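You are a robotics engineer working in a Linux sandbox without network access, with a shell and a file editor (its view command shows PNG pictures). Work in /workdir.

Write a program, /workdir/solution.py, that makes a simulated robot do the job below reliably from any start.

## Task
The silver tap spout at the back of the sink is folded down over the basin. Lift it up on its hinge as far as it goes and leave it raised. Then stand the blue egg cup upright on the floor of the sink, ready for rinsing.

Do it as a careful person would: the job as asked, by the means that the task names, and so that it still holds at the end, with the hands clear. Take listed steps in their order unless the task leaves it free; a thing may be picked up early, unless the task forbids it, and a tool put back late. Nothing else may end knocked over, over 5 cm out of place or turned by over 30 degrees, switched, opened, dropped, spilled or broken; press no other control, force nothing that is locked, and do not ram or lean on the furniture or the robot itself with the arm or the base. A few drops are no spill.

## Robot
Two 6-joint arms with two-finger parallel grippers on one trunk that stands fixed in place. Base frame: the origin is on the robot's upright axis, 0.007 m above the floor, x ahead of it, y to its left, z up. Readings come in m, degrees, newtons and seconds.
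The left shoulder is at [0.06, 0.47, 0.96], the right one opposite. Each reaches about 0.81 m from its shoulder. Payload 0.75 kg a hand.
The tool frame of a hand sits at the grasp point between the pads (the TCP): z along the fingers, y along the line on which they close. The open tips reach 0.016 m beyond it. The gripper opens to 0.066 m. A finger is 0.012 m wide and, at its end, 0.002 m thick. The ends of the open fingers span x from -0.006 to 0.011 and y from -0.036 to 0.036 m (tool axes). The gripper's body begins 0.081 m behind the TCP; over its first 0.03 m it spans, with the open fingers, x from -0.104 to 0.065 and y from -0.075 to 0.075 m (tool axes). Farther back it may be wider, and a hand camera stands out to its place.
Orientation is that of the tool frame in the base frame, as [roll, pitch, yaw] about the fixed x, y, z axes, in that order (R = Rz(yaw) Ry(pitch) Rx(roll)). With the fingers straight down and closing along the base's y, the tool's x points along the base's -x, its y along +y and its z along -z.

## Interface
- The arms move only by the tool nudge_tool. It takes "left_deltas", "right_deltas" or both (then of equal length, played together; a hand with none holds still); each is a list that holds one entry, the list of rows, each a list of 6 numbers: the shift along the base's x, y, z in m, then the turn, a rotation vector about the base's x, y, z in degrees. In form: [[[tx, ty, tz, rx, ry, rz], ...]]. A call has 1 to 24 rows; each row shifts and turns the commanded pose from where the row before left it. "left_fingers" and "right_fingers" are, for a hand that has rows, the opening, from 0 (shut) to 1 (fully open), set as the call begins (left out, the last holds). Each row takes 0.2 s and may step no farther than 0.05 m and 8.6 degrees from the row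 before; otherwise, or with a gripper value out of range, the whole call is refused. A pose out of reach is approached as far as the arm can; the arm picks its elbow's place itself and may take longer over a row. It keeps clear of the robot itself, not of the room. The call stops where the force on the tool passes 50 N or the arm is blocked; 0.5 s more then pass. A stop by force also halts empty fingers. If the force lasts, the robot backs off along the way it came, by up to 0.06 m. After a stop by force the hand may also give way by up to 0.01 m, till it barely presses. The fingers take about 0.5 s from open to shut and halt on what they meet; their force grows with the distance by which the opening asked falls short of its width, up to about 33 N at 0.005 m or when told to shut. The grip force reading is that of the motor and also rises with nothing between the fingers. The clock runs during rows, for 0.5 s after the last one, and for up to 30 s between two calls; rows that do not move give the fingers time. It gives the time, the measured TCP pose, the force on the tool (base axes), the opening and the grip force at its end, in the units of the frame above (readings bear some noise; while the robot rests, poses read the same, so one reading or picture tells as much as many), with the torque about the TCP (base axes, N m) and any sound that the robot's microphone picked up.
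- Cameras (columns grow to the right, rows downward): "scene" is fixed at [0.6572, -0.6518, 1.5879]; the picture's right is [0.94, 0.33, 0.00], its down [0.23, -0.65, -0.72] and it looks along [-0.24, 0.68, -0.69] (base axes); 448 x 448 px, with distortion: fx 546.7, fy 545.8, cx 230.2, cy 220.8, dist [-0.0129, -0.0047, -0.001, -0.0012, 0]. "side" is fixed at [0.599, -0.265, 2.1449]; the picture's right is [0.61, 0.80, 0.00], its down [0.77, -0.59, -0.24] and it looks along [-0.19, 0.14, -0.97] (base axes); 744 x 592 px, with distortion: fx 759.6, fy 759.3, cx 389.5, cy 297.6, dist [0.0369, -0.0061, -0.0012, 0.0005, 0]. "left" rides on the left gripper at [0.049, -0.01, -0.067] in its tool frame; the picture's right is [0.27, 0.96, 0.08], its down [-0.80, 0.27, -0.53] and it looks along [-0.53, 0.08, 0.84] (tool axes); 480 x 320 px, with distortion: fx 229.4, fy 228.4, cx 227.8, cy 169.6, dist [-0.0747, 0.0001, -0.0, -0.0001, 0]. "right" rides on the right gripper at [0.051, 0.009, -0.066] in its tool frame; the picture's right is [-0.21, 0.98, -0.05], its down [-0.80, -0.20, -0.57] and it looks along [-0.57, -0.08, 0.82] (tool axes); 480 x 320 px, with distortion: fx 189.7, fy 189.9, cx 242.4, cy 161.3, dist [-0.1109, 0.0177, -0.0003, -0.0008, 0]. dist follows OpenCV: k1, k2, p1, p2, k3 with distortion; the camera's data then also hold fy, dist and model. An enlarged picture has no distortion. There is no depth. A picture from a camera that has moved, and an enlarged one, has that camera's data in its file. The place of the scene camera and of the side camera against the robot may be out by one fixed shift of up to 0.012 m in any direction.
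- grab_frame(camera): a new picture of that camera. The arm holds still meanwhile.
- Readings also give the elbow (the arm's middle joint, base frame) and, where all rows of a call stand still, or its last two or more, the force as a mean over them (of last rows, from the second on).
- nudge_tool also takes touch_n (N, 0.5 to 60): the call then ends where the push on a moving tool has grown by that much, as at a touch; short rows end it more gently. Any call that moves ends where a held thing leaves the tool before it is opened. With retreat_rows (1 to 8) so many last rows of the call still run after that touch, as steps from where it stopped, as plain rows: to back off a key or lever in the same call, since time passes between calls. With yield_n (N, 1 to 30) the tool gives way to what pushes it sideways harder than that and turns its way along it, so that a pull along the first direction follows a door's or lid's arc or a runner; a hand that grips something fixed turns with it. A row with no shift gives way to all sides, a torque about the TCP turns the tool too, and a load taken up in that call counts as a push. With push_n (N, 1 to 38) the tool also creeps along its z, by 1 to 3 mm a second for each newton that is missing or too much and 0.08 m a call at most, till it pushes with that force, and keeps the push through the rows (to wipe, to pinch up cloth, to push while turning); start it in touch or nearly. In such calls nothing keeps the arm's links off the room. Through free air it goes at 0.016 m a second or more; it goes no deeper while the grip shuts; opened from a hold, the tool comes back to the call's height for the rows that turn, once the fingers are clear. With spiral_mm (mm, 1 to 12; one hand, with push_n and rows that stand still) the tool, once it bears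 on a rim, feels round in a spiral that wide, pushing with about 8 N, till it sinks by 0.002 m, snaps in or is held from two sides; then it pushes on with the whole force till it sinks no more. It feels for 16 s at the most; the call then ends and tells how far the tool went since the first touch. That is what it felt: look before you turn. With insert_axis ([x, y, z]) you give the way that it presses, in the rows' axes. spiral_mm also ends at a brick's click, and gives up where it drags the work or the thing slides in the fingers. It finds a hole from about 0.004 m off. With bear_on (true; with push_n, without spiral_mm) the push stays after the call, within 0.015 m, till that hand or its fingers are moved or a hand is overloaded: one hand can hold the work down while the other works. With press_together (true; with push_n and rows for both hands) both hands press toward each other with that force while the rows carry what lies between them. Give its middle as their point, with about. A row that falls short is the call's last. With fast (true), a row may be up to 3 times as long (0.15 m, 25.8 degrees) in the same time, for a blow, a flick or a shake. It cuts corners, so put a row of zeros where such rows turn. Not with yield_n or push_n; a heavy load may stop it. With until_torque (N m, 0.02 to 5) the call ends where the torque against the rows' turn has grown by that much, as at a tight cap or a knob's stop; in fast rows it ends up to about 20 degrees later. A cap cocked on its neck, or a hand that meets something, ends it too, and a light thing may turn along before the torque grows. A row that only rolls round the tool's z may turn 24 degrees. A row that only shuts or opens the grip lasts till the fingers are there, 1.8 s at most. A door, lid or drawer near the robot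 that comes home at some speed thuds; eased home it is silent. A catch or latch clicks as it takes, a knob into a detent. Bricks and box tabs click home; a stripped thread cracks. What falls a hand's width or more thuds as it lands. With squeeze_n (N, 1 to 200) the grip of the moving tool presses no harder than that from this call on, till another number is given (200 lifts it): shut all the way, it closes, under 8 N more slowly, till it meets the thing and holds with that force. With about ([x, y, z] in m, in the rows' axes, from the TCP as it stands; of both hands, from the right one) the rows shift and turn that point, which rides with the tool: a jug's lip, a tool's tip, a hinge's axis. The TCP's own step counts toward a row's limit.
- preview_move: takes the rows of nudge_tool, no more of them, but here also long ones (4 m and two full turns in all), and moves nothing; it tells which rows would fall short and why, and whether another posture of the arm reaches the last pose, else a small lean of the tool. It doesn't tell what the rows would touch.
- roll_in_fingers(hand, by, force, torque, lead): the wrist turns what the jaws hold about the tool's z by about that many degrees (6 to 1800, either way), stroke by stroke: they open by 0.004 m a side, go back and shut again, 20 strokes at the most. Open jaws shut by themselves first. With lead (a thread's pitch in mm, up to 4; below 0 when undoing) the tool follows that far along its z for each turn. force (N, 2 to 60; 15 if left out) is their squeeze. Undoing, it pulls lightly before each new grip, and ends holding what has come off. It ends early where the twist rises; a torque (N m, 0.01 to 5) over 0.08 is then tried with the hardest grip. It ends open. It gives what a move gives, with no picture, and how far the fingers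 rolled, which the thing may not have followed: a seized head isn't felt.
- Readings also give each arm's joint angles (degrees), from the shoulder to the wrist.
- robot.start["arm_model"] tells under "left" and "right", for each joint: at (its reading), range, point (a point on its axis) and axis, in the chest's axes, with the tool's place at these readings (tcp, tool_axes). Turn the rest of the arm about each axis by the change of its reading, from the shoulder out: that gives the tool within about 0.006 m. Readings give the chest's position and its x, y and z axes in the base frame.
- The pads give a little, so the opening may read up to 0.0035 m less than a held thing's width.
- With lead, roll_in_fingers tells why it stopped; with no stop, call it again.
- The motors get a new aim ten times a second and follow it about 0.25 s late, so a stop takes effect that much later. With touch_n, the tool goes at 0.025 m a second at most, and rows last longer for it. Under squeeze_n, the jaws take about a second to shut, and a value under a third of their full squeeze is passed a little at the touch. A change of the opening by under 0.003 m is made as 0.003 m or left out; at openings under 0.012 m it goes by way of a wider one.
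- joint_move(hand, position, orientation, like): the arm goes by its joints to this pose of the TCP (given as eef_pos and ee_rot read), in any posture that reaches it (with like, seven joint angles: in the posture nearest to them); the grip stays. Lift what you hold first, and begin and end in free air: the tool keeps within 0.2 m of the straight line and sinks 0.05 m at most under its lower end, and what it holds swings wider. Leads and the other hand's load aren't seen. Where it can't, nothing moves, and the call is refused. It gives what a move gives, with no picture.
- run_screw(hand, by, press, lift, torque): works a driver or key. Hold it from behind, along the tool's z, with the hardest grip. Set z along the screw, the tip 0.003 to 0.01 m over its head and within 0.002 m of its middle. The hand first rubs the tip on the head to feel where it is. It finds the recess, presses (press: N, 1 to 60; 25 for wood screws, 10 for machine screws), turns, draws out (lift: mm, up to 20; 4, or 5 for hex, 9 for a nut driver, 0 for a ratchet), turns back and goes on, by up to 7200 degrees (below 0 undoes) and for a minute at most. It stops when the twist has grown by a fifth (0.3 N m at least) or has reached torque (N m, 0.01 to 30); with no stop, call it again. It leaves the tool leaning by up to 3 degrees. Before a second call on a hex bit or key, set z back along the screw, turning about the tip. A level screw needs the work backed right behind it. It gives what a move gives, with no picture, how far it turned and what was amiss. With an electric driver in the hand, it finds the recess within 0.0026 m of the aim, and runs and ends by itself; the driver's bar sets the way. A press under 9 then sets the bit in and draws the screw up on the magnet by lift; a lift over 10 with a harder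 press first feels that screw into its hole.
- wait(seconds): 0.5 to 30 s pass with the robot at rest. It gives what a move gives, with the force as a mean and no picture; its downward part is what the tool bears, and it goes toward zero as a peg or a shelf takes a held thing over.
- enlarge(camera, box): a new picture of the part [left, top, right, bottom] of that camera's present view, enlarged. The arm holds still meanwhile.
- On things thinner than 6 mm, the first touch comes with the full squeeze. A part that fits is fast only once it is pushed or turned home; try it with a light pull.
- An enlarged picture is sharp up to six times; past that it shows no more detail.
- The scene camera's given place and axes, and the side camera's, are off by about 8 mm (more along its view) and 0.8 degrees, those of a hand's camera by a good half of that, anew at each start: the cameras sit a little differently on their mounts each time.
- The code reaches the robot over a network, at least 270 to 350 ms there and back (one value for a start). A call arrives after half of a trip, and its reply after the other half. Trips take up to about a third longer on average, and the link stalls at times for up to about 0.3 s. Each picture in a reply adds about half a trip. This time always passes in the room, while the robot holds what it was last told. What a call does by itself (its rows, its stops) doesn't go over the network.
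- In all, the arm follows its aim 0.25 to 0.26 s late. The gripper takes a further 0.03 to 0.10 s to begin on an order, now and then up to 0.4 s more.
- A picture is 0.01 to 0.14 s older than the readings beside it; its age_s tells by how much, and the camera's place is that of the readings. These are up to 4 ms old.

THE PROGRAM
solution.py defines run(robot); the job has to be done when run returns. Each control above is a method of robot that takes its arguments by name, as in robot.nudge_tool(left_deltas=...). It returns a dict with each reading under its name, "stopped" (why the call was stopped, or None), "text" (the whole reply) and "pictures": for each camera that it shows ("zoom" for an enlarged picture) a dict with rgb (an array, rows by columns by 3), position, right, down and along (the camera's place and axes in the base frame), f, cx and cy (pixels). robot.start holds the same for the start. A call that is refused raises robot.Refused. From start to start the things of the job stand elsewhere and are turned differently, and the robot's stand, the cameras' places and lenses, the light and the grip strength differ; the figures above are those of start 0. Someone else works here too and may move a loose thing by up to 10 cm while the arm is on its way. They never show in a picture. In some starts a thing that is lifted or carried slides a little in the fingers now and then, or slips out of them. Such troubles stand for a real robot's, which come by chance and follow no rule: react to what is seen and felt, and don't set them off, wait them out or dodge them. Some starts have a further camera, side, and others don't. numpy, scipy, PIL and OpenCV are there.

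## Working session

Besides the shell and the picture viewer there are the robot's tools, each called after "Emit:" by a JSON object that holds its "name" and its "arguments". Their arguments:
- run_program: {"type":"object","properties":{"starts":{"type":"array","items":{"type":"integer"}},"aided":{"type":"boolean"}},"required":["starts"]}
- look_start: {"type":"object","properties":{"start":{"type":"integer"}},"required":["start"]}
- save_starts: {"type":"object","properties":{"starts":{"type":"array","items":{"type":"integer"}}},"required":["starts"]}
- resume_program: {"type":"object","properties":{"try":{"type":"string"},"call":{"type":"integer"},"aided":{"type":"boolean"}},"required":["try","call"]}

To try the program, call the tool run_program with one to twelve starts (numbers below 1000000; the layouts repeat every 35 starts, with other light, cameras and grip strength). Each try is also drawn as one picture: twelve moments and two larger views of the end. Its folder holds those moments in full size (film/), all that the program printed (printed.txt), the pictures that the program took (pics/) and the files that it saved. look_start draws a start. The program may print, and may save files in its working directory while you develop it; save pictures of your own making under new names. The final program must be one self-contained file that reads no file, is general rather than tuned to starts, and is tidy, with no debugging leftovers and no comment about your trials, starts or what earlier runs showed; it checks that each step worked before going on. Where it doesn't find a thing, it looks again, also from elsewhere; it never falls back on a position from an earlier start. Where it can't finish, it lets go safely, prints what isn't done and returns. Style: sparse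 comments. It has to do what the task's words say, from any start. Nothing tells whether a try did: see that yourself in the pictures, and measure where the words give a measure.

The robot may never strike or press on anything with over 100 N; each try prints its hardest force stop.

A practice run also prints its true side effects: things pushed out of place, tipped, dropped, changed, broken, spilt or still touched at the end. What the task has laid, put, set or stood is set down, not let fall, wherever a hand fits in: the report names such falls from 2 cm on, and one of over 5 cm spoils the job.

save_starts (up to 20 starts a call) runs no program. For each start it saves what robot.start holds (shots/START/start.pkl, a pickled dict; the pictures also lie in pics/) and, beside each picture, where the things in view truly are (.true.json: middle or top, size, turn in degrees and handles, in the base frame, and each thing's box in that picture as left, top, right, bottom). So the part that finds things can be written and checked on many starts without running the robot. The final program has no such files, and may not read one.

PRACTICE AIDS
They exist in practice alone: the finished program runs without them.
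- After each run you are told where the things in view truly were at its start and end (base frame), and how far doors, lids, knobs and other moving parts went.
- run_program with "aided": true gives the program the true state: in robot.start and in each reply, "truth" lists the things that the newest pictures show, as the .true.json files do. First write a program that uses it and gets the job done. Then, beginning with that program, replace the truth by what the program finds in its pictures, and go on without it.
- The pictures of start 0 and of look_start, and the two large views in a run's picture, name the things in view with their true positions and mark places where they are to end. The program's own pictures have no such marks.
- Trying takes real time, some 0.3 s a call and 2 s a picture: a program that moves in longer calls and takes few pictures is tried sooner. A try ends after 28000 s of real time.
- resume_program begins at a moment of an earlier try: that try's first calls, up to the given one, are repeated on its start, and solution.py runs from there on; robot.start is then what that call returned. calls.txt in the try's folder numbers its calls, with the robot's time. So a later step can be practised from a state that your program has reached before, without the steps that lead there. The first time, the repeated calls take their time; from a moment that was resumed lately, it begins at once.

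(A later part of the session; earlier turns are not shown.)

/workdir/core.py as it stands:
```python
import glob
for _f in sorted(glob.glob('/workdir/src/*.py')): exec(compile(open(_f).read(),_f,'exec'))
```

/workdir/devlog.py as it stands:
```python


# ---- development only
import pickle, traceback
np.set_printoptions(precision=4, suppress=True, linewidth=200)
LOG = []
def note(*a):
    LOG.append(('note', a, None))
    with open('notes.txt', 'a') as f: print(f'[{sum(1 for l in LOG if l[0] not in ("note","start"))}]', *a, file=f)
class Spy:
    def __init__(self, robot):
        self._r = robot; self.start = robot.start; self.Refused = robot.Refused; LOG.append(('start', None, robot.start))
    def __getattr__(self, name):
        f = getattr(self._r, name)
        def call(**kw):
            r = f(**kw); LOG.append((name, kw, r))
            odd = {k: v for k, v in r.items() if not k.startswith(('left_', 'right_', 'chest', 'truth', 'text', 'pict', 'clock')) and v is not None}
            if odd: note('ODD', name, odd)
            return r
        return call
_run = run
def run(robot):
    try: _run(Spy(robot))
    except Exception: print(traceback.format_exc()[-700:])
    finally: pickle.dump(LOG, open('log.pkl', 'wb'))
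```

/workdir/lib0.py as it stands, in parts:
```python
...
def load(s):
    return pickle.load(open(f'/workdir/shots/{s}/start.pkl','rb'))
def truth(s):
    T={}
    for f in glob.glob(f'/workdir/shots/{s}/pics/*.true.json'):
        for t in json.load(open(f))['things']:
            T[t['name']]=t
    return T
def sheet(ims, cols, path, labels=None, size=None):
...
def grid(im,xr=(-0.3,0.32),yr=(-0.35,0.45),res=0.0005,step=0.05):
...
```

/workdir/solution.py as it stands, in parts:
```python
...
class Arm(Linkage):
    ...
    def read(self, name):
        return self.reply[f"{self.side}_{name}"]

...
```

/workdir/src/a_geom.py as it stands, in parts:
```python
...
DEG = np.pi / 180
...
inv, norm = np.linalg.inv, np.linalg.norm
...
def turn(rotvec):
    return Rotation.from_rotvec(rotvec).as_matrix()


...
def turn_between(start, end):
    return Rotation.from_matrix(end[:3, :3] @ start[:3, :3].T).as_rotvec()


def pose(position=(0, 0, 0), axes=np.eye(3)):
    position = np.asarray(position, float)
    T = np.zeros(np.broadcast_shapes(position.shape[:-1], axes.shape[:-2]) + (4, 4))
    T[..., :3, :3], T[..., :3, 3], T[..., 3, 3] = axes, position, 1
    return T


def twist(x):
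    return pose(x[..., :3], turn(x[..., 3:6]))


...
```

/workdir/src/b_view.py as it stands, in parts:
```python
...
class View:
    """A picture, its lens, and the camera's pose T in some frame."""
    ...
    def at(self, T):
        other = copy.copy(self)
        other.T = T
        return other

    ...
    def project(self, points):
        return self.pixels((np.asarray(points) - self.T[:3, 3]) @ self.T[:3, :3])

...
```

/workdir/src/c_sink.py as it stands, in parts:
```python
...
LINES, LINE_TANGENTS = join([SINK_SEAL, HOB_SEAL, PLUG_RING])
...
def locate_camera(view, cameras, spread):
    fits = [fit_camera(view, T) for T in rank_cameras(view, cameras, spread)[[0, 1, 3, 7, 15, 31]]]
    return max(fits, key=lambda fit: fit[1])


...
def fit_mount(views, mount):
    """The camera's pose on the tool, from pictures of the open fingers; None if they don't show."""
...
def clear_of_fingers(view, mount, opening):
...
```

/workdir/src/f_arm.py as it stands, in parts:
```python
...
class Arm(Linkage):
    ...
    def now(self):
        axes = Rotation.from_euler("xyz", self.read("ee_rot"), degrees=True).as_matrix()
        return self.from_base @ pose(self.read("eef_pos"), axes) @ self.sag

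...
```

```bash
cd /workdir && cut -c1-260 runs/006_start0/notes.txt
```

```text
[1] ODD nudge_tool {"left joints allow a turn about the tool's z of": [170.0, -170.0]}
[2] ODD nudge_tool {"right joints allow a turn about the tool's z of": [160.0, -180.0]}
[2] look [-0.1496 -0.0489  0.3012] lead [2.4 2.4 0.4] [ 0.  -0.3  0.3] F [-10.9, -7.2, -4.5] w 0.0661 0.2
[3] ODD grab_frame {'taken': ''}
[3] corr 68 [ 4.2471 22.5896  5.4475] [-5.3735 -1.5368  3.1283] [0.0039 0.0012 0.0004 0.0035 0.008  0.0047]
[4] ODD nudge_tool {"right joints allow a turn about the tool's z of": [40.0, -310.0]}
[4] pre [ 0.056  -0.035   0.2239] lead [-0.4  3.3 -3.8] [0.7 0.6 0.4] F [1.3, 1.6, 5.2] w 0.0661 0.0
[5] ODD grab_frame {'taken': ''}
[6] ODD nudge_tool {"right joints allow a turn about the tool's z of": [10.0, -330.0]}
[6] in [ 0.0839 -0.0349  0.1369] lead [4.3 5.  3.7] [ 1.3 -0.3  0.2] F [-11.7, -3.8, 5.9] w 0.0661 0.1
[7] ODD nudge_tool {"right joints allow a turn about the tool's z of": [10.0, -330.0]}
[7] settled [ 0.0856 -0.0317  0.1386] lead [ 5.9  6.3 21.2] [ 1.9 -1.7  0.3] F [-4.5, 0.5, -4.7] w 0.0661 0.2
[8] ODD grab_frame {'taken': ''}
[9] ODD nudge_tool {"right joints allow a turn about the tool's z of": [10.0, -330.0]}
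[10] ODD nudge_tool {"right joints allow a turn about the tool's z of": [10.0, -330.0]}
[10] shut [ 0.0848 -0.0224  0.141 ] lead [ 6.8 -3.  18.8] [ 2.2 -1.3 -0.9] F [-1.7, 4.5, 0.2] w 0.0262 32.9
[11] ODD grab_frame {'taken': ''}
[12] ODD nudge_tool {"right joints allow a turn about the tool's z of": [20.0, -330.0]}
[13] ODD grab_frame {'taken': ''}
[14] ODD grab_frame {'taken': ''}
[14] arc 1.2 r 0.1362 true 50.8 [ 0.0845 -0.0225  0.1421] lead [ 7.5 -2.9 27.1] [ 2.3 -1.9 -0.8] F [5.5, 7.7, -7.4] w 0.0262 32.9
[15] ODD nudge_tool {"right joints allow a turn about the tool's z of": [20.0, -330.0]}
[16] ODD grab_frame {'taken': ''}
[17] ODD grab_frame {'taken': ''}
[17] arc 3.0 r 0.1363 true 49.0 [ 0.0845 -0.0222  0.1464] lead [ 8.  -3.2 32.2] [ 1.4 -2.8 -0.3] F [7.5, 8.4, -15.4] w 0.0258 33.2
[18] ODD nudge_tool {"right joints allow a turn about the tool's z of": [20.0, -330.0]}
[19] ODD grab_frame {'taken': ''}
[20] ODD grab_frame {'taken': ''}
[20] arc 4.8 r 0.1365 true 47.4 [ 0.0846 -0.0218  0.1508] lead [ 8.8 -3.6 37.2] [ 0.7 -3.5  0. ] F [6.2, 8.0, -16.7] w 0.0258 33.1
[21] ODD nudge_tool {"right joints allow a turn about the tool's z of": [20.0, -320.0]}
[22] ODD grab_frame {'taken': ''}
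[23] ODD grab_frame {'taken': ''}
[23] arc 6.5 r 0.1367 true 45.6 [ 0.0848 -0.0217  0.1547] lead [ 9.7 -3.7 42.6] [ 0.1 -4.2  0.3] F [3.2, 7.8, -18.0] w 0.0258 33.3
[24] ODD nudge_tool {"right joints allow a turn about the tool's z of": [30.0, -320.0]}
[25] ODD grab_frame {'taken': ''}
[26] ODD grab_frame {'taken': ''}
[26] arc 8.5 r 0.1372 true 43.6 [ 0.085  -0.0215  0.1596] lead [10.9 -3.9 47. ] [-0.7 -4.9  0.8] F [1.5, 8.2, -20.1] w 0.0258 33.2
[27] ODD nudge_tool {"right joints allow a turn about the tool's z of": [30.0, -320.0]}
[28] ODD grab_frame {'taken': ''}
[29] ODD grab_frame {'taken': ''}
[29] arc 10.6 r 0.1373 true 41.5 [ 0.0857 -0.0212  0.1644] lead [11.9 -4.2 51.5] [-1.3 -5.6  1.1] F [-7.2, 4.9, -18.9] w 0.0258 33.0
[30] ODD nudge_tool {"right joints allow a turn about the tool's z of": [30.0, -310.0]}
[31] ODD grab_frame {'taken': ''}
[32] ODD grab_frame {'taken': ''}
[32] arc 13.4 r 0.1372 true 38.4 [ 0.0871 -0.0212  0.171 ] lead [12.5 -4.2 54.1] [-2.  -6.1  1.5] F [-13.8, 3.9, -18.0] w 0.0258 32.9
[33] ODD nudge_tool {"right joints allow a turn about the tool's z of": [40.0, -310.0]}
[34] ODD grab_frame {'taken': ''}
[35] ODD grab_frame {'taken': ''}
[35] arc 16.4 r 0.1376 true 35.2 [ 0.0887 -0.021   0.1782] lead [13.4 -4.4 56. ] [-1.9 -6.2  1.3] F [-16.1, 3.9, -16.2] w 0.0258 33.2
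[36] ODD nudge_tool {"right joints allow a turn about the tool's z of": [40.0, -310.0]}
[37] ODD grab_frame {'taken': ''}
[38] ODD grab_frame {'taken': ''}
[38] arc 19.5 r 0.1374 true 32.0 [ 0.0911 -0.0211  0.1852] lead [14.  -4.3 57.9] [-1.9 -6.5  1.3] F [-24.1, 0.5, -13.7] w 0.0258 33.4
[39] ODD nudge_tool {"right joints allow a turn about the tool's z of": [50.0, -300.0]}
[40] ODD grab_frame {'taken': ''}
[41] ODD grab_frame {'taken': ''}
[41] arc 26.0 r 0.1384 true 20.7 [ 0.0963 -0.021   0.2   ] lead [12.3 -4.4 51.9] [-1.2 -5.6  1. ] F [-25.0, 0.2, -10.6] w 0.0266 33.7
[42] ODD nudge_tool {"right joints allow a turn about the tool's z of": [50.0, -290.0]}
[43] ODD grab_frame {'taken': ''}
[44] ODD grab_frame {'taken': ''}
[44] arc 34.4 r 0.1395 true 14.8 [ 0.1056 -0.0223  0.2181] lead [ 7.4 -3.1 42.1] [-0.1 -4.   0.7] F [-11.4, 3.7, -10.7] w 0.0247 33.0
[45] ODD nudge_tool {"right joints allow a turn about the tool's z of": [60.0, -290.0]}
[46] ODD grab_frame {'taken': ''}
[47] ODD grab_frame {'taken': ''}
[47] arc 39.1 r 0.1400 true 9.4 [ 0.1121 -0.0224  0.2276] lead [ 6.5 -3.  40.2] [-0.4 -4.   0.7] F [-10.0, 1.5, -10.2] w 0.0243 32.6
[48] ODD nudge_tool {"right joints allow a turn about the tool's z of": [70.0, -280.0]}
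[49] ODD grab_frame {'taken': ''}
[50] ODD grab_frame {'taken': ''}
[50] arc 43.4 r 0.1410 true 4.1 [ 0.1182 -0.0232  0.2361] lead [ 6.6 -2.2 38.8] [ 0.1 -3.7  0.4] F [-9.5, -0.3, -10.2] w 0.0236 32.9
[51] ODD nudge_tool {"right joints allow a turn about the tool's z of": [70.0, -280.0]}
[52] ODD grab_frame {'taken': ''}
[53] ODD grab_frame {'taken': ''}
[53] arc 47.2 r 0.1405 true -0.0 [ 0.1251 -0.0228  0.2423] lead [ 6.4 -2.6 39.2] [-0.5 -3.8  0.8] F [-14.3, -1.9, -10.2] w 0.0232 32.5
[54] ODD nudge_tool {'stopped': 'stopped in row 2 (right hand): the force on the tool passed its limit at 50 N (the readings are from after the stop); the commanded pose is now the measured one', "right joints allow a turn about the tool's z of": [80.0, -270.0
[55] ODD grab_frame {'taken': ''}
[56] ODD grab_frame {'taken': ''}
[56] arc 47.0 r 0.1397 true -0.0 [ 0.1254 -0.023   0.2415] lead [0. 0. 0.] [0. 0. 0.] F [-5.2, -0.5, 1.7] w 0.0232 33.1
[57] ODD nudge_tool {"right joints allow a turn about the tool's z of": [90.0, -260.0], 'stops so far': '1, the hardest at 50 N'}
[58] ODD grab_frame {'taken': ''}
[59] ODD grab_frame {'taken': ''}
[59] arc 46.9 r 0.1393 true -0.0 [ 0.1255 -0.0225  0.241 ] lead [ 7.  -0.5  6.7] [ 0.4 -1.  -0.1] F [-41.1, -15.4, 3.3] w 0.0232 33.5
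[60] ODD nudge_tool {'stopped': 'stopped in row 2 (right hand): the force on the tool passed its limit at 50 N (the readings are from after the stop); the commanded pose is now the measured one', "right joints allow a turn about the tool's z of": [90.0, -260.0
[61] ODD grab_frame {'taken': ''}
[62] ODD grab_frame {'taken': ''}
[62] arc 47.0 r 0.1393 true -0.0 [ 0.1256 -0.0223  0.2411] lead [0. 0. 0.] [0. 0. 0.] F [-6.5, 1.1, 4.6] w 0.0228 33.0
[63] ODD nudge_tool {"right joints allow a turn about the tool's z of": [100.0, -250.0], 'stops so far': '2, the hardest at 50 N'}
[64] ODD grab_frame {'taken': ''}
[65] ODD grab_frame {'taken': ''}
[65] arc 46.9 r 0.1394 true -0.0 [ 0.1253 -0.0219  0.241 ] lead [ 7.4 -0.4  6.3] [ 0.4 -1.  -0.2] F [-40.2, -15.9, 1.7] w 0.0228 33.0
[66] ODD nudge_tool {'stopped': 'stopped in row 2 (right hand): the force on the tool passed its limit at 50 N (the readings are from after the stop); the commanded pose is now the measured one', "right joints allow a turn about the tool's z of": [100.0, -250.
[67] ODD grab_frame {'taken': ''}
[68] ODD grab_frame {'taken': ''}
[68] arc 46.8 r 0.1393 true -0.0 [ 0.1253 -0.0219  0.2408] lead [0. 0. 0.] [0. 0. 0.] F [-6.4, 0.0, 4.4] w 0.0228 32.9
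[69] ODD nudge_tool {"right joints allow a turn about the tool's z of": [100.0, -250.0], 'stops so far': '3, the hardest at 50 N'}
[70] ODD grab_frame {'taken': ''}
[71] ODD grab_frame {'taken': ''}
[71] arc 46.7 r 0.1395 true -0.0 [ 0.1249 -0.0212  0.2408] lead [ 7.5 -0.7  6.2] [ 0.4 -1.  -0.3] F [-40.1, -15.7, 0.5] w 0.0224 33.2
[72] ODD nudge_tool {'stopped': 'stopped in row 2 (right hand): the force on the tool passed its limit at 50 N (the readings are from after the stop); the commanded pose is now the measured one', "right joints allow a turn about the tool's z of": [100.0, -250.
[73] ODD grab_frame {'taken': ''}
[74] ODD grab_frame {'taken': ''}
[74] arc 46.6 r 0.1395 true -0.0 [ 0.1248 -0.021   0.2406] lead [0. 0. 0.] [0. 0. 0.] F [-4.9, 1.1, 4.3] w 0.0224 32.8
[75] ODD nudge_tool {"right joints allow a turn about the tool's z of": [110.0, -240.0], 'stops so far': '4, the hardest at 50 N'}
[76] ODD grab_frame {'taken': ''}
[77] ODD grab_frame {'taken': ''}
[77] arc 46.5 r 0.1398 true -0.0 [ 0.1243 -0.0207  0.2406] lead [ 7.6 -0.3  6.2] [ 0.3 -0.8 -0.3] F [-39.3, -15.9, 0.3] w 0.0224 32.9
[78] ODD nudge_tool {'stopped': 'stopped in row 2 (right hand): the force on the tool passed its limit at 50 N (the readings are from after the stop); the commanded pose is now the measured one', "right joints allow a turn about the tool's z of": [110.0, -240.
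[79] ODD grab_frame {'taken': ''}
[80] ODD grab_frame {'taken': ''}
[80] arc 46.4 r 0.1397 true -0.0 [ 0.1243 -0.0205  0.2404] lead [0. 0. 0.] [0. 0. 0.] F [-1.4, 1.7, 4.9] w 0.022 33.2
[81] ODD nudge_tool {"right joints allow a turn about the tool's z of": [110.0, -230.0], 'stops so far': '5, the hardest at 50 N'}
[82] ODD grab_frame {'taken': ''}
[83] ODD grab_frame {'taken': ''}
[83] arc 46.4 r 0.1399 true -0.0 [ 0.1241 -0.0199  0.2406] lead [ 7.2 -0.6  6.1] [ 0.3 -0.8 -0.3] F [-38.2, -15.3, -2.0] w 0.022 33.2
[84] ODD nudge_tool {'stopped': 'stopped in row 2 (right hand): the force on the tool passed its limit at 50 N (the readings are from after the stop); the commanded pose is now the measured one', "right joints allow a turn about the tool's z of": [120.0, -230.
[85] ODD grab_frame {'taken': ''}
[86] ODD grab_frame {'taken': ''}
[86] arc 46.3 r 0.1399 true -0.0 [ 0.124  -0.0197  0.2405] lead [0. 0. 0.] [0. 0. 0.] F [1.3, 3.6, 4.7] w 0.022 33.1
[87] ODD nudge_tool {"right joints allow a turn about the tool's z of": [120.0, -230.0], 'stops so far': '6, the hardest at 50 N'}
[88] ODD grab_frame {'taken': ''}
[89] ODD grab_frame {'taken': ''}
[89] arc 46.3 r 0.1401 true -0.0 [ 0.1239 -0.0193  0.2406] lead [ 7.1 -0.4  6.2] [ 0.4 -0.9 -0.3] F [-37.7, -15.7, -3.2] w 0.0217 33.0
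[90] ODD nudge_tool {'stopped': 'stopped in row 2 (right hand): the force on the tool passed its limit at 50 N (the readings are from after the stop); the commanded pose is now the measured one', "right joints allow a turn about the tool's z of": [120.0, -230.
[91] ODD grab_frame {'taken': ''}
[92] ODD grab_frame {'taken': ''}
[92] arc 46.3 r 0.1400 true -0.0 [ 0.1239 -0.0191  0.2405] lead [0. 0. 0.] [0. 0. 0.] F [0.0, 2.7, 5.8] w 0.0217 33.2
[93] ODD nudge_tool {"right joints allow a turn about the tool's z of": [120.0, -220.0], 'stops so far': '7, the hardest at 50 N'}
[94] ODD grab_frame {'taken': ''}
[95] ODD grab_frame {'taken': ''}
[95] arc 46.3 r 0.1405 true -0.0 [ 0.1235 -0.0186  0.2408] lead [ 7.4 -0.5  6. ] [ 0.3 -1.  -0.3] F [-38.4, -15.5, -4.8] w 0.0217 32.9
[96] ODD nudge_tool {'stopped': 'stopped in row 2 (right hand): the force on the tool passed its limit at 50 N (the readings are from after the stop); the commanded pose is now the measured one', "right joints allow a turn about the tool's z of": [120.0, -220.
[97] ODD grab_frame {'taken': ''}
[98] ODD grab_frame {'taken': ''}
[98] arc 46.3 r 0.1405 true -0.0 [ 0.1235 -0.0182  0.2408] lead [0. 0. 0.] [0. 0. 0.] F [3.8, 2.5, 6.1] w 0.0213 33.3
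[99] ODD nudge_tool {"right joints allow a turn about the tool's z of": [130.0, -220.0], 'stops so far': '8, the hardest at 50 N'}
[100] ODD grab_frame {'taken': ''}
[101] ODD grab_frame {'taken': ''}
[101] arc 46.2 r 0.1407 true -0.0 [ 0.1232 -0.0174  0.2408] lead [ 7.3 -0.8  6.3] [ 0.4 -1.  -0.2] F [-37.6, -14.5, -5.1] w 0.0213 33.0
[102] ODD grab_frame {'taken': ''}
[103] ODD nudge_tool {"right joints allow a turn about the tool's z of": [130.0, -220.0], 'stops so far': '8, the hardest at 50 N'}
[103] relax [ 0.123  -0.0175  0.2408] lead [1.1 1.3 8.7] [ 0.4 -0.8  0.1] F [2.1, 2.9, 2.5] w 0.0209 32.9
[104] ODD nudge_tool {"right joints allow a turn about the tool's z of": [130.0, -220.0], 'stops so far': '8, the hardest at 50 N'}
[105] ODD nudge_tool {"right joints allow a turn about the tool's z of": [130.0, -220.0], 'stops so far': '8, the hardest at 50 N'}
[105] open [ 0.1241 -0.0158  0.242 ] lead [-0.  -0.4  7.5] [ 0.2 -0.3 -0.3] F [-0.7, -0.7, -1.7] w 0.0657 0.2
[106] ODD grab_frame {'taken': ''}
[107] ODD nudge_tool {"right joints allow a turn about the tool's z of": [120.0, -230.0], 'stops so far': '8, the hardest at 50 N'}
[107] out [ 0.0631 -0.0132  0.277 ] lead [-4.5 -1.9  8.9] [ 0.4 -0.2 -0.2] F [16.0, 7.4, -1.2] w 0.0657 0.0
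[108] ODD grab_frame {'taken': ''}
[109] ODD grab_frame {'taken': ''}
[110] ODD grab_frame {'taken': ''}
[110] {'name': 'tap spout', 'centre': [0.691, -0.254, 0.961], 'handles': [[0.688, -0.254, 0.966]], 'moves': 'turns', 'axis': [0.01, -1.0, 0.0], 'pivot': [0.75, -0.277, 0.888], 'now': 0.0, 'shut_open': [0.0, 52.0]}
[110] {'name': 'egg cup', 'centre': [0.359, 0.012, 0.894], 'size': [0.048, 0.048, 0.063], 'yaw': 178.0, 'tilt': 0, 'foot_top_z': [0.863, 0.925]}
[111] ODD nudge_tool {"right joints allow a turn about the tool's z of": [190.0, -150.0], 'stops so far': '8, the hardest at 50 N'}
[112] ODD grab_frame {'taken': ''}
[113] ODD nudge_tool {"right joints allow a turn about the tool's z of": [220.0, -130.0], 'stops so far': '8, the hardest at 50 N'}
[114] ODD nudge_tool {"right joints allow a turn about the tool's z of": [220.0, -130.0], 'stops so far': '8, the hardest at 50 N'}
[115] ODD nudge_tool {"right joints allow a turn about the tool's z of": [210.0, -140.0], 'stops so far': '8, the hardest at 50 N'}
[116] ODD nudge_tool {"right joints allow a turn about the tool's z of": [220.0, -130.0], 'stops so far': '8, the hardest at 50 N'}
[117] ODD nudge_tool {"right joints allow a turn about the tool's z of": [220.0, -130.0], 'stops so far': '8, the hardest at 50 N'}
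[118] ODD nudge_tool {"right joints allow a turn about the tool's z of": [210.0, -140.0], 'stops so far': '8, the hardest at 50 N'}
[118] cup 0.08 [-0.2025  0.1897  0.218 ] lead [-4.  -2.  -8.3] [-1.4 -0.1 -0.1] F [-8.6, -11.2, 0.1] w 0.0657 0.0
[119] ODD grab_frame {'taken': ''}
[120] ODD grab_frame {'taken': ''}
[121] ODD grab_frame {'taken': ''}
[121] {'name': 'egg cup', 'centre': [0.359, 0.012, 0.894], 'size': [0.048, 0.048, 0.063], 'yaw': 178.0, 'tilt': 0, 'foot_top_z': [0.863, 0.925]}
[122] ODD nudge_tool {"right joints allow a turn about the tool's z of": [230.0, -120.0], 'stops so far': '8, the hardest at 50 N'}
[123] ODD nudge_tool {"right joints allow a turn about the tool's z of": [230.0, -120.0], 'stops so far': '8, the hardest at 50 N'}
[124] ODD nudge_tool {"right joints allow a turn about the tool's z of": [230.0, -120.0], 'stops so far': '8, the hardest at 50 N'}
[125] ODD nudge_tool {"right joints allow a turn about the tool's z of": [230.0, -130.0], 'stops so far': '8, the hardest at 50 N'}
[126] ODD nudge_tool {"right joints allow a turn about the tool's z of": [230.0, -130.0], 'stops so far': '8, the hardest at 50 N'}
[126] cup 0.045 [-0.1879  0.2122  0.1957] lead [-2.5 -2.7 10.5] [ 0.3 -1.2 -0.6] F [-1.2, 4.3, -5.6] w 0.0657 0.0
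[127] ODD grab_frame {'taken': ''}
[128] ODD grab_frame {'taken': ''}
[129] ODD grab_frame {'taken': ''}
[129] {'name': 'egg cup', 'centre': [0.359, 0.012, 0.894], 'size': [0.048, 0.048, 0.063], 'yaw': 178.0, 'tilt': 0, 'foot_top_z': [0.863, 0.925]}
[130] ODD nudge_tool {"right joints allow a turn about the tool's z of": [240.0, -110.0], 'stops so far': '8, the hardest at 50 N'}
[131] ODD nudge_tool {"right joints allow a turn about the tool's z of": [240.0, -120.0], 'stops so far': '8, the hardest at 50 N'}
[131] cup -0.003 [-0.1685  0.2415  0.1626] lead [-3.8 -0.9 -7. ] [-1.1 -0.2 -0.5] F [-7.8, -9.7, 5.0] w 0.0657 0.1
[132] ODD grab_frame {'taken': ''}
[133] ODD grab_frame {'taken': ''}
[134] ODD grab_frame {'taken': ''}
[134] {'name': 'egg cup', 'centre': [0.359, 0.012, 0.894], 'size': [0.048, 0.048, 0.063], 'yaw': 178.0, 'tilt': 0, 'foot_top_z': [0.863, 0.925]}
[135] ODD nudge_tool {"right joints allow a turn about the tool's z of": [240.0, -120.0], 'stops so far': '8, the hardest at 50 N'}
[136] ODD nudge_tool {"right joints allow a turn about the tool's z of": [240.0, -120.0], 'stops so far': '8, the hardest at 50 N'}
[136] shut [-0.1684  0.2419  0.163 ] lead [-3.9 -1.3 -7.4] [-1.2 -0.1 -0.4] F [-5.4, -8.5, 4.0] w 0.0395 9.5
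[137] ODD grab_frame {'taken': ''}
[138] ODD enlarge {'1.50 times; it has an f, cx and cy of its own': ''}
[139] ODD nudge_tool {"right joints allow a turn about the tool's z of": [210.0, -140.0], 'stops so far': '8, the hardest at 50 N'}
[139] lifted [-0.1646  0.2411  0.1883] lead [-3.3 -0.9 14.2] [ 0.6 -1.4 -0.3] F [-2.3, 0.6, -8.4] w 0.0395 9.0
[140] ODD grab_frame {'taken': ''}
[141] ODD nudge_tool {"right joints allow a turn about the tool's z of": [250.0, -100.0], 'stops so far': '8, the hardest at 50 N'}
[141] over [-0.0225  0.0558  0.1735] lead [ 2.  -1.8 -8.1] [-1.6 -0.9 -0.3] F [-16.9, -4.9, 0.0] w 0.0391 10.2
[142] ODD grab_frame {'taken': ''}
[143] ODD nudge_tool {"right joints allow a turn about the tool's z of": [280.0, -60.0], 'stops so far': '8, the hardest at 50 N'}
[144] ODD nudge_tool {"right joints allow a turn about the tool's z of": [280.0, -60.0], 'stops so far': '8, the hardest at 50 N'}
[144] low [-0.0095  0.0707  0.0676] lead [ 2.5 -1.  -8.4] [-1.7 -0.9 -0.7] F [-13.8, -5.9, 4.9] w 0.0391 9.9
[145] ODD grab_frame {'taken': ''}
[146] ODD nudge_tool {"right joints allow a turn about the tool's z of": [280.0, -60.0], 'stops so far': '8, the hardest at 50 N'}
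[147] ODD grab_frame {'taken': ''}
[148] ODD grab_frame {'taken': ''}
[148] down z0=0.0470 [0.752, 0.829] 0.747 [-0.009   0.0707  0.0637] lead [ 2. -1. -8.] [-1.6 -1.1 -0.5] F [-12.4, -6.1, 5.4] w 0.0391 10.0
[149] ODD nudge_tool {"right joints allow a turn about the tool's z of": [280.0, -60.0], 'stops so far': '8, the hardest at 50 N'}
[150] ODD grab_frame {'taken': ''}
[151] ODD grab_frame {'taken': ''}
[151] down z0=0.0470 [0.748, 0.825] 0.747 [-0.0092  0.0708  0.0604] lead [ 2.2 -1.1 -8.2] [-1.7 -1.1 -0.5] F [-13.0, -5.5, 6.1] w 0.0391 9.3
[152] ODD nudge_tool {"right joints allow a turn about the tool's z of": [280.0, -60.0], 'stops so far': '8, the hardest at 50 N'}
[153] ODD grab_frame {'taken': ''}
[154] ODD grab_frame {'taken': ''}
[154] down z0=0.0470 [0.745, 0.822] 0.747 [-0.0094  0.0705  0.0575] lead [ 2.4 -0.8 -8.8] [-1.7 -1.  -0.7] F [-13.4, -6.0, 6.5] w 0.0391 9.5
[155] ODD nudge_tool {"right joints allow a turn about the tool's z of": [280.0, -60.0], 'stops so far': '8, the hardest at 50 N'}
[156] ODD grab_frame {'taken': ''}
[157] ODD grab_frame {'taken': ''}
[157] down z0=0.0470 [0.744, 0.821] 0.747 [-0.0091  0.071   0.0558] lead [  2.1  -1.3 -10.6] [-1.9 -0.9 -0.6] F [-13.7, -4.8, 8.3] w 0.0391 9.8
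[158] ODD nudge_tool {"right joints allow a turn about the tool's z of": [280.0, -60.0], 'stops so far': '8, the hardest at 50 N'}
[159] ODD grab_frame {'taken': ''}
[160] ODD grab_frame {'taken': ''}
[160] down z0=0.0470 [0.744, 0.821] 0.747 [-0.0069  0.0719  0.0556] lead [ -0.1  -2.1 -13.9] [-2.2 -0.6 -0.4] F [-13.8, -4.7, 10.6] w 0.0391 9.4
[161] ODD nudge_tool {"right joints allow a turn about the tool's z of": [280.0, -60.0], 'stops so far': '8, the hardest at 50 N'}
[162] ODD grab_frame {'taken': ''}
[163] ODD grab_frame {'taken': ''}
[163] down z0=0.0470 [0.744, 0.82] 0.747 [-0.0063  0.0723  0.0558] lead [ -0.7  -2.5 -17.6] [-2.4 -0.3 -0.4] F [-13.1, -3.6, 11.9] w 0.0391 10.1
[164] ODD nudge_tool {'stopped': 'stopped in row 1 (right hand): the held thing left the tool; the commanded pose is now the measured one', "right joints allow a turn about the tool's z of": [280.0, -60.0], 'stops so far': '8, the hardest at 50 N', 'stopped in
[165] ODD grab_frame {'taken': ''}
[166] ODD grab_frame {'taken': ''}
[166] down z0=0.0470 [0.747, 0.81] 0.747 [-0.0084  0.071   0.0434] lead [0. 0. 0.] [0. 0. 0.] F [2.6, 0.0, -1.0] w 0.0095 0.1
[167] ODD nudge_tool {'stopped': 'stopped in row 1 (right hand): the held thing left the tool; the commanded pose is now the measured one', "right joints allow a turn about the tool's z of": [280.0, -60.0], 'stops so far': '8, the hardest at 50 N', 'stopped in
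[168] ODD grab_frame {'taken': ''}
[169] ODD grab_frame {'taken': ''}
[169] down z0=0.0470 [0.747, 0.81] 0.747 [-0.009   0.0711  0.0434] lead [0. 0. 0.] [0. 0. 0.] F [0.8, 0.5, 0.0] w 0.0 0.2
[170] ODD nudge_tool {"right joints allow a turn about the tool's z of": [280.0, -60.0], 'stops so far': '8, the hardest at 50 N'}
[171] ODD grab_frame {'taken': ''}
[172] ODD grab_frame {'taken': ''}
[172] down z0=0.0470 [0.746, 0.81] 0.747 [-0.0085  0.0713  0.044 ] lead [-0.5 -0.2 -4.1] [-0.2  0.3  0. ] F [-2.0, -0.5, 3.1] w 0.0 0.0
[173] ODD nudge_tool {"right joints allow a turn about the tool's z of": [290.0, -60.0], 'stops so far': '8, the hardest at 50 N'}
[174] ODD grab_frame {'taken': ''}
[175] ODD grab_frame {'taken': ''}
[175] down z0=0.0470 [0.747, 0.809] 0.747 [-0.0081  0.0719  0.0434] lead [-0.9 -0.8 -7. ] [-0.3  0.5 -0. ] F [-5.9, -2.1, 6.3] w 0.0 0.0
[176] ODD nudge_tool {"right joints allow a turn about the tool's z of": [290.0, -60.0], 'stops so far': '8, the hardest at 50 N'}
[176] relax [-0.0082  0.0717  0.043 ] lead [3.7 2.4 7.5] [ 0.5 -1.1  0.2] F [-6.5, -3.1, -2.6] w 0.0 0.1
[177] ODD nudge_tool {"right joints allow a turn about the tool's z of": [290.0, -60.0], 'stops so far': '8, the hardest at 50 N'}
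[178] ODD nudge_tool {"right joints allow a turn about the tool's z of": [290.0, -60.0], 'stops so far': '8, the hardest at 50 N'}
[178] open [-0.0074  0.0719  0.044 ] lead [2.9 2.2 6.5] [ 0.3 -0.8  0.2] F [-5.2, -1.0, -1.2] w 0.0654 0.0
[179] ODD grab_frame {'taken': ''}
[180] ODD nudge_tool {"right joints allow a turn about the tool's z of": [280.0, -60.0], 'stops so far': '8, the hardest at 50 N'}
[181] ODD grab_frame {'taken': ''}
[182] ODD nudge_tool {"right joints allow a turn about the tool's z of": [260.0, -80.0], 'stops so far': '8, the hardest at 50 N'}
[183] ODD grab_frame {'taken': ''}
[184] ODD nudge_tool {"right joints allow a turn about the tool's z of": [160.0, -180.0], 'stops so far': '8, the hardest at 50 N'}
[185] ODD grab_frame {'taken': ''}
```

View /workdir/runs/006_start0/film.png

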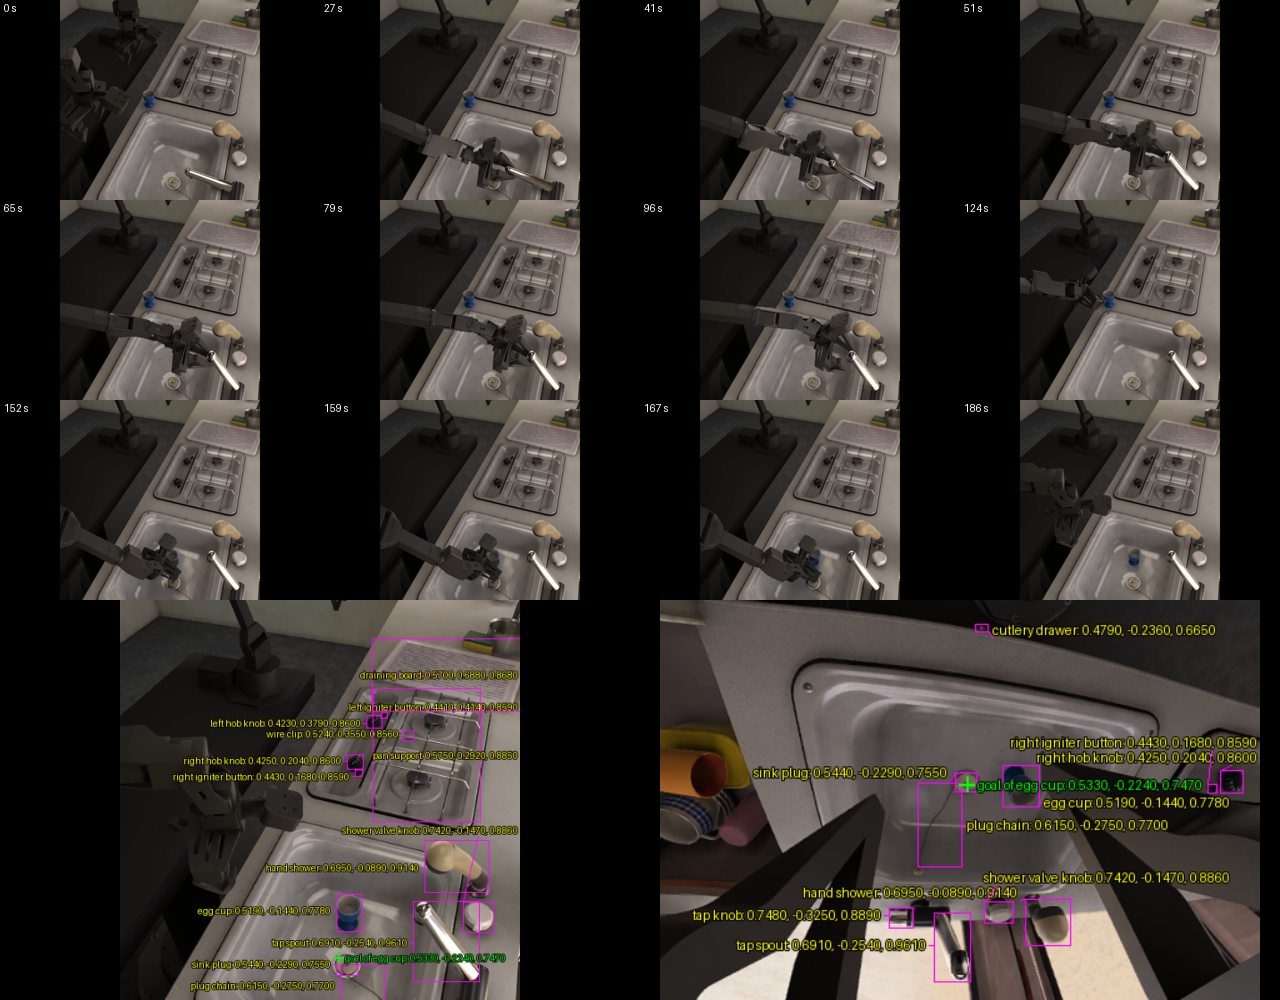

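```bash
cd /workdir && python3 - <<'EOF'
s=open('devlog.py').read()
s=s.replace("""'pict', 'clock')) and v is not None}""","""'pict', 'clock', 'taken', 'stops so', 'stopped in', 'left joints', 'right joints')) and v is not None and 'times' not in k}""").replace("note('ODD', name, odd)","note('ODD', str(odd)[:150])")
open('devlog.py','w').write(s)
EOF
cat > pics.py <<'EOF'
import sys,pickle,lib0,numpy as np,glob
def log(run):
    return pickle.load(open(glob.glob(f'/workdir/runs/{run}')[0]+'/log.pkl','rb'))
def pictures(L):
    n=0
    for name,kw,r in L:
        if name=='note': continue
        if name!='start': n+=1
        for c,p in r.get('pictures',{}).items(): yield n,(kw['camera']+'Z' if c=='zoom' else c),p
if __name__=='__main__':
    L=log(sys.argv[1]);cams=sys.argv[2].split(',');lo,hi=(int(sys.argv[3]),int(sys.argv[4])) if len(sys.argv)>3 else (0,9999)
    P=[(n,c,p) for n,c,p in pictures(L) if c in cams and lo<=n<=hi]
    cols=int(sys.argv[5]) if len(sys.argv)>5 else 4
    w=1440//cols
    import cv2
    lib0.sheet([cv2.resize((255*(p['rgb']/255.)**.7).astype(np.uint8),(w,w*p['rgb'].shape[0]//p['rgb'].shape[1]),interpolation=cv2.INTER_AREA) for n,c,p in P],cols,'v/a.png',[f'{n} {c}' for n,c,p in P])
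EOF
python3 pics.py 006_start0 right 1 183 4
```

```text
(no output)
```

View /workdir/v/a.png

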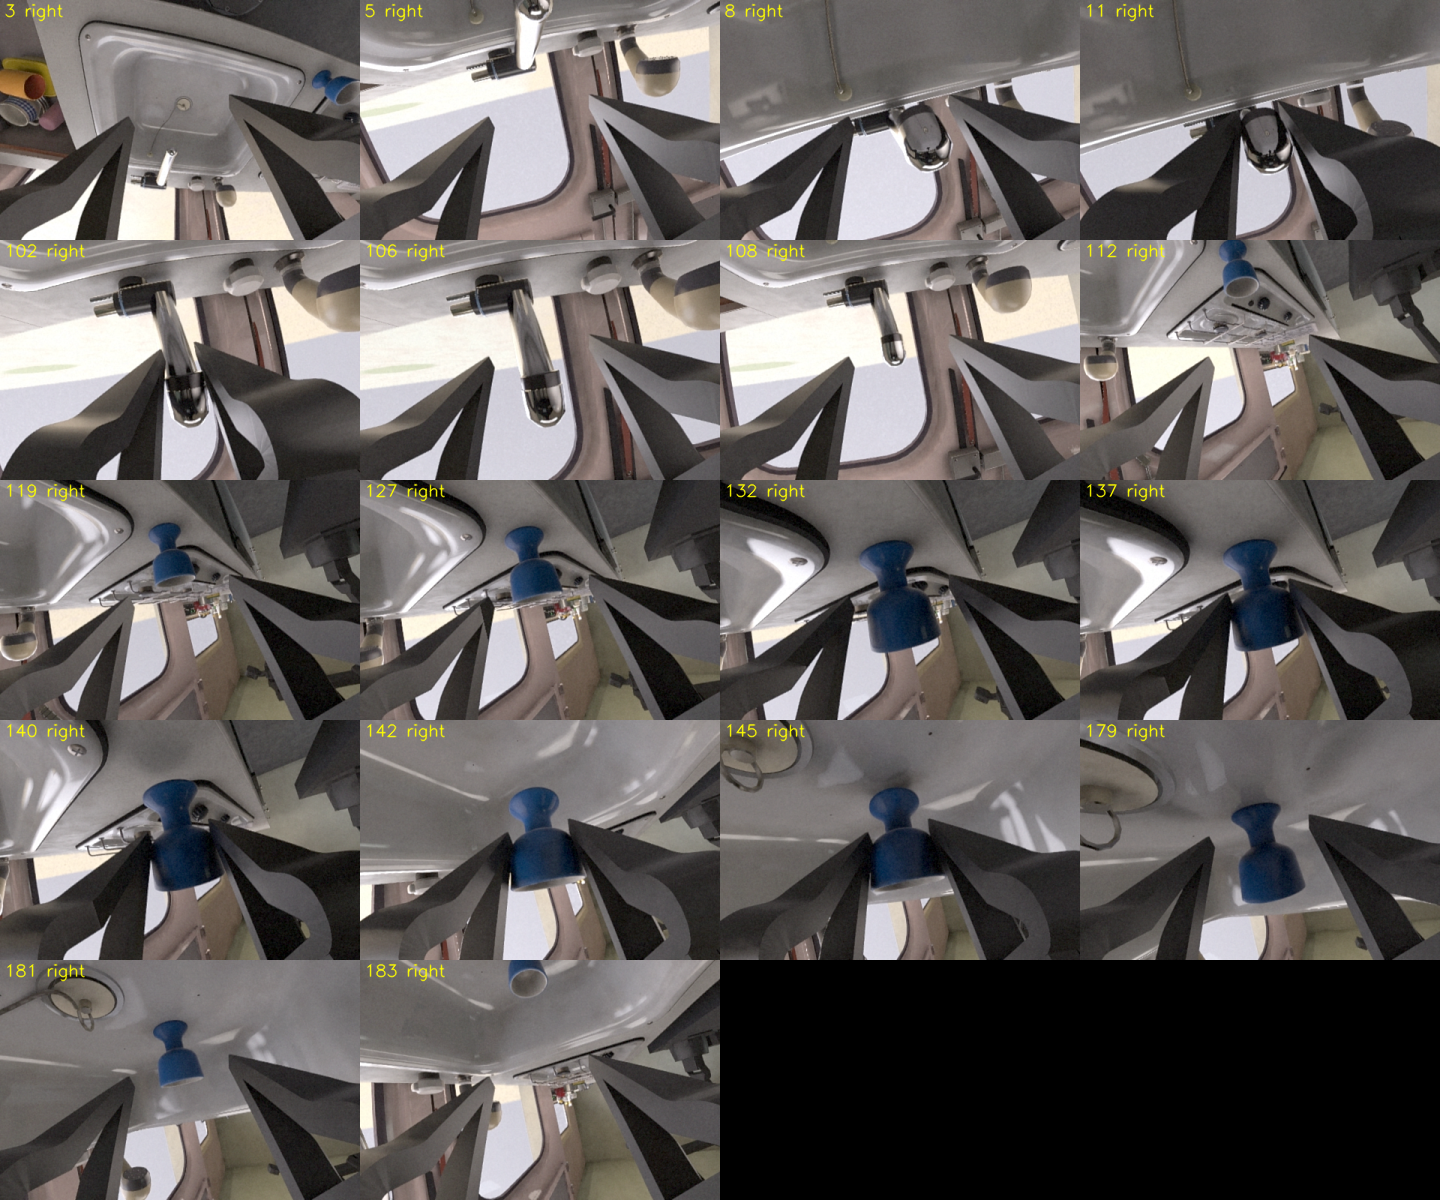

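```bash
cd /workdir && cat > dev.py <<'EOF'
from core import *
import lib0,pickle,sys,time,glob
from pics import log,pictures
poses=np.load('/workdir/poses.npy')
gam=lambda i:(255*(i/255.)**.7).astype(np.uint8)
def readT(d,side): return pose(d[side+'_eef_pos'],Rotation.from_euler('xyz',d[side+'_ee_rot'],degrees=True).as_matrix())
def shots(L):
    """n -> (camera, View, last readings, truth dict so far)"""
    n=0;last=None;T={};out={}
    for name,kw,r in L:
        if name=='note': continue
        if name!='start': n+=1
        if 'right_eef_pos' in r: last=r
        T={**T,**{t['name']:t for t in r.get('truth',[])}}
        for c,p in r.get('pictures',{}).items(): out[n if n else c]=((kw['camera'] if c=='zoom' else c),View(p),last,T)
    return out
def sinkT(T): return pose(T['sink']['top'],turn(Z*(T['sink']['yaw']+90)*DEG))
def dots(im,uv,k=1,c=(255,0,0),r=1):
    for u in uv: cv2.circle(im,tuple(int(round(((x+.5)*k-.5)*16)) for x in np.clip(u,-3000,3000)),int(r*16),c,-1,cv2.LINE_AA,4)
def big(v,k): return cv2.resize(gam(v.rgb),None,fx=k,fy=k,interpolation=cv2.INTER_CUBIC)
EOF
cat > t.py <<'EOF'
from dev import *
P=shots(log('006_start0'));ims=[]
for n in (3,185):
    c,v,l,T=P[n];S=sinkT(T);now=inv(S)@readT(l,'right')
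    m0=inv(readT(l,'right'))@v.T;m=fit_mount([v],m0);v.clear=clear_of_fingers(v,m,.066)
    a=np.arange(-8,8.1,1)*DEG
    C,k,I=locate_camera(v,now@twist(grid([0],[0],[0],a,a,a[::2]))@m,4)
    seen=C@inv(m);print(k,(seen-now)[:3,3]*1e3,turn_between(now,seen)/DEG,(m-m0)[:3,3]*1e3,turn_between(m0,m)/DEG)
    im=big(v,3);dots(im,v.at(C).project(LINES),3,r=1.5);ims.append(im)
lib0.sheet(ims[:1],1,'v/a.png')
EOF
python3 t.py
```

```text
70 [ 2.0821 -1.7148  0.7198] [-1.3254 -2.4901  3.4212] [ 0.9297 -1.2376  2.8917] [-0.0168 -0.1091  0.1457]
83 [-5.3538  1.17    1.0786] [-2.1035 -4.777   3.2592] [ 1.2347 -1.3578  2.5582] [-0.0308 -0.1157  0.2195]
```

View /workdir/v/a.png

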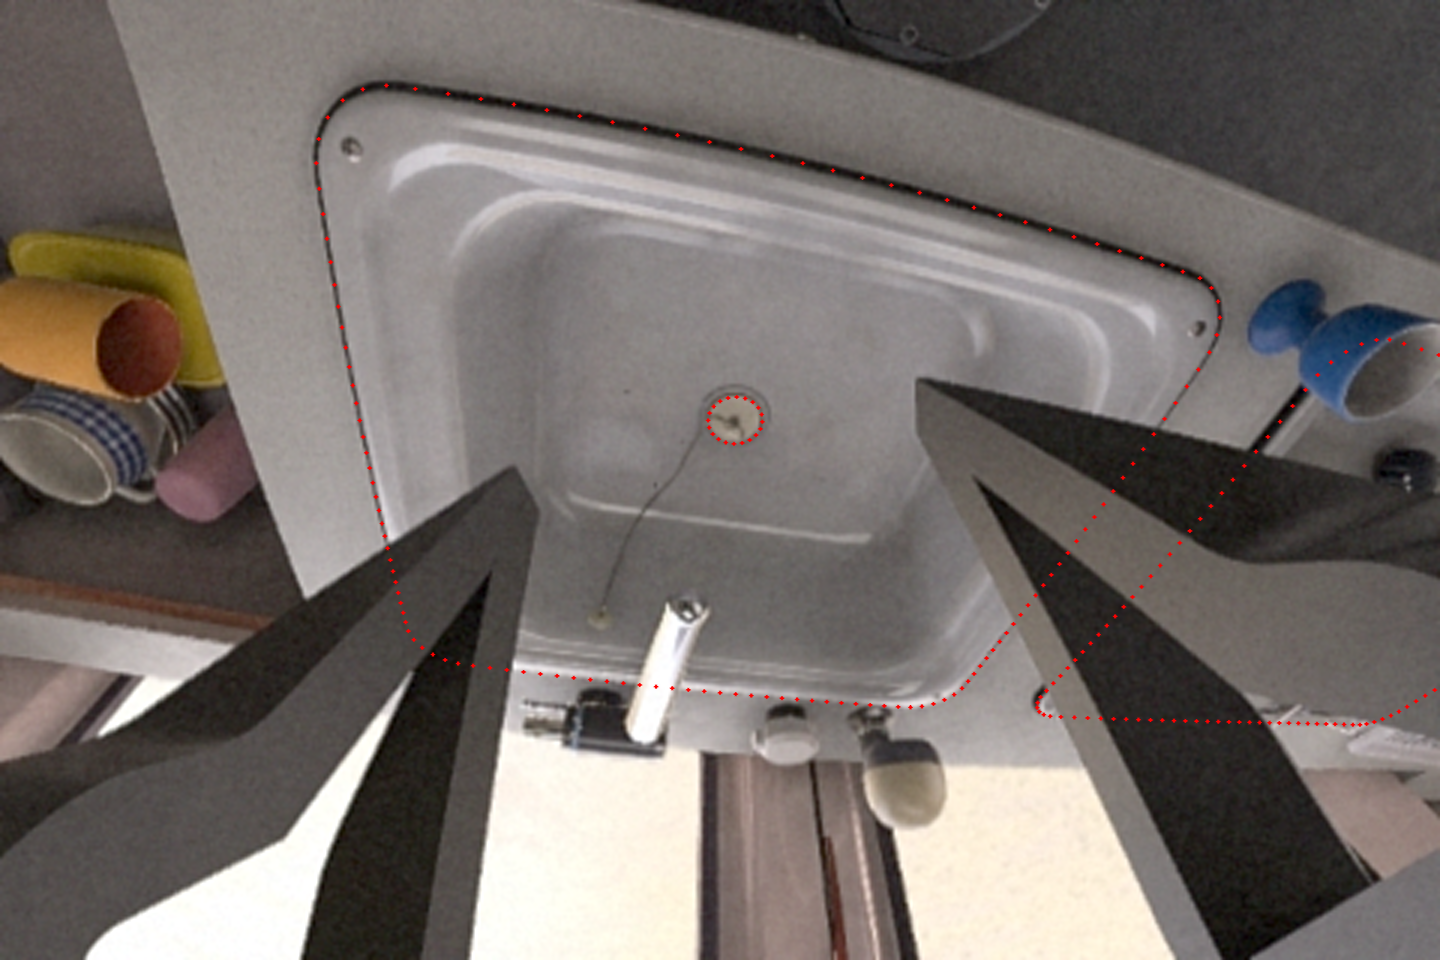

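```bash
cd /workdir
cat > t.py <<'EOF'
from dev import *
P=shots(log('006_start0'));ims=[]
for n,(x,y,w) in ((127,(165,50,130)),(132,(140,70,175)),(179,(150,90,170)),(181,(160,65,130))):
    c,v,l,T=P[n]
    ims.append(cv2.resize(gam(v.rgb)[y:y+w,x:x+w],(480,480),interpolation=cv2.INTER_CUBIC))
for run,s in(('005',0),('005',3)):
    L=pickle.load(open(f'runs/{run}_start{s}/log.pkl','rb'))
    ims.append(cv2.resize(gam([r for t,l,r in L if t=='scene_cup'][0]['pictures']['zoom']['rgb']),(480,480)))
lib0.sheet(ims,3,'v/a.png')
print(sorted(set((tuple(lib0.truth(s)['egg cup']['size']),round(lib0.truth(s)['egg cup']['size'][2]/lib0.truth(s)['egg cup']['size'][0],2)) for s in range(40))))
EOF
python3 t.py
```

```text
[((0.047, 0.047, 0.058), 1.23), ((0.047, 0.047, 0.06), 1.28), ((0.047, 0.047, 0.061), 1.3), ((0.047, 0.047, 0.062), 1.32), ((0.047, 0.047, 0.064), 1.36), ((0.048, 0.048, 0.06), 1.25), ((0.048, 0.048, 0.063), 1.31), ((0.048, 0.048, 0.066), 1.38), ((0.049, 0.049, 0.059), 1.2), ((0.049, 0.049, 0.06), 1.22), ((0.049, 0.049, 0.062), 1.27), ((0.049, 0.049, 0.066), 1.35), ((0.05, 0.05, 0.057), 1.14), ((0.05, 0.05, 0.061), 1.22), ((0.05, 0.05, 0.062), 1.24), ((0.05, 0.05, 0.063), 1.26), ((0.05, 0.05, 0.064), 1.28), ((0.05, 0.05, 0.065), 1.3), ((0.05, 0.05, 0.066), 1.32), ((0.051, 0.051, 0.058), 1.14), ((0.051, 0.051, 0.059), 1.16), ((0.051, 0.051, 0.06), 1.18), ((0.051, 0.051, 0.064), 1.25), ((0.051, 0.051, 0.066), 1.29), ((0.052, 0.052, 0.058), 1.12), ((0.052, 0.052, 0.059), 1.13), ((0.052, 0.052, 0.06), 1.15), ((0.052, 0.052, 0.061), 1.17), ((0.052, 0.052, 0.064), 1.23), ((0.052, 0.052, 0.065), 1.25), ((0.054, 0.054, 0.061), 1.13)]
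```

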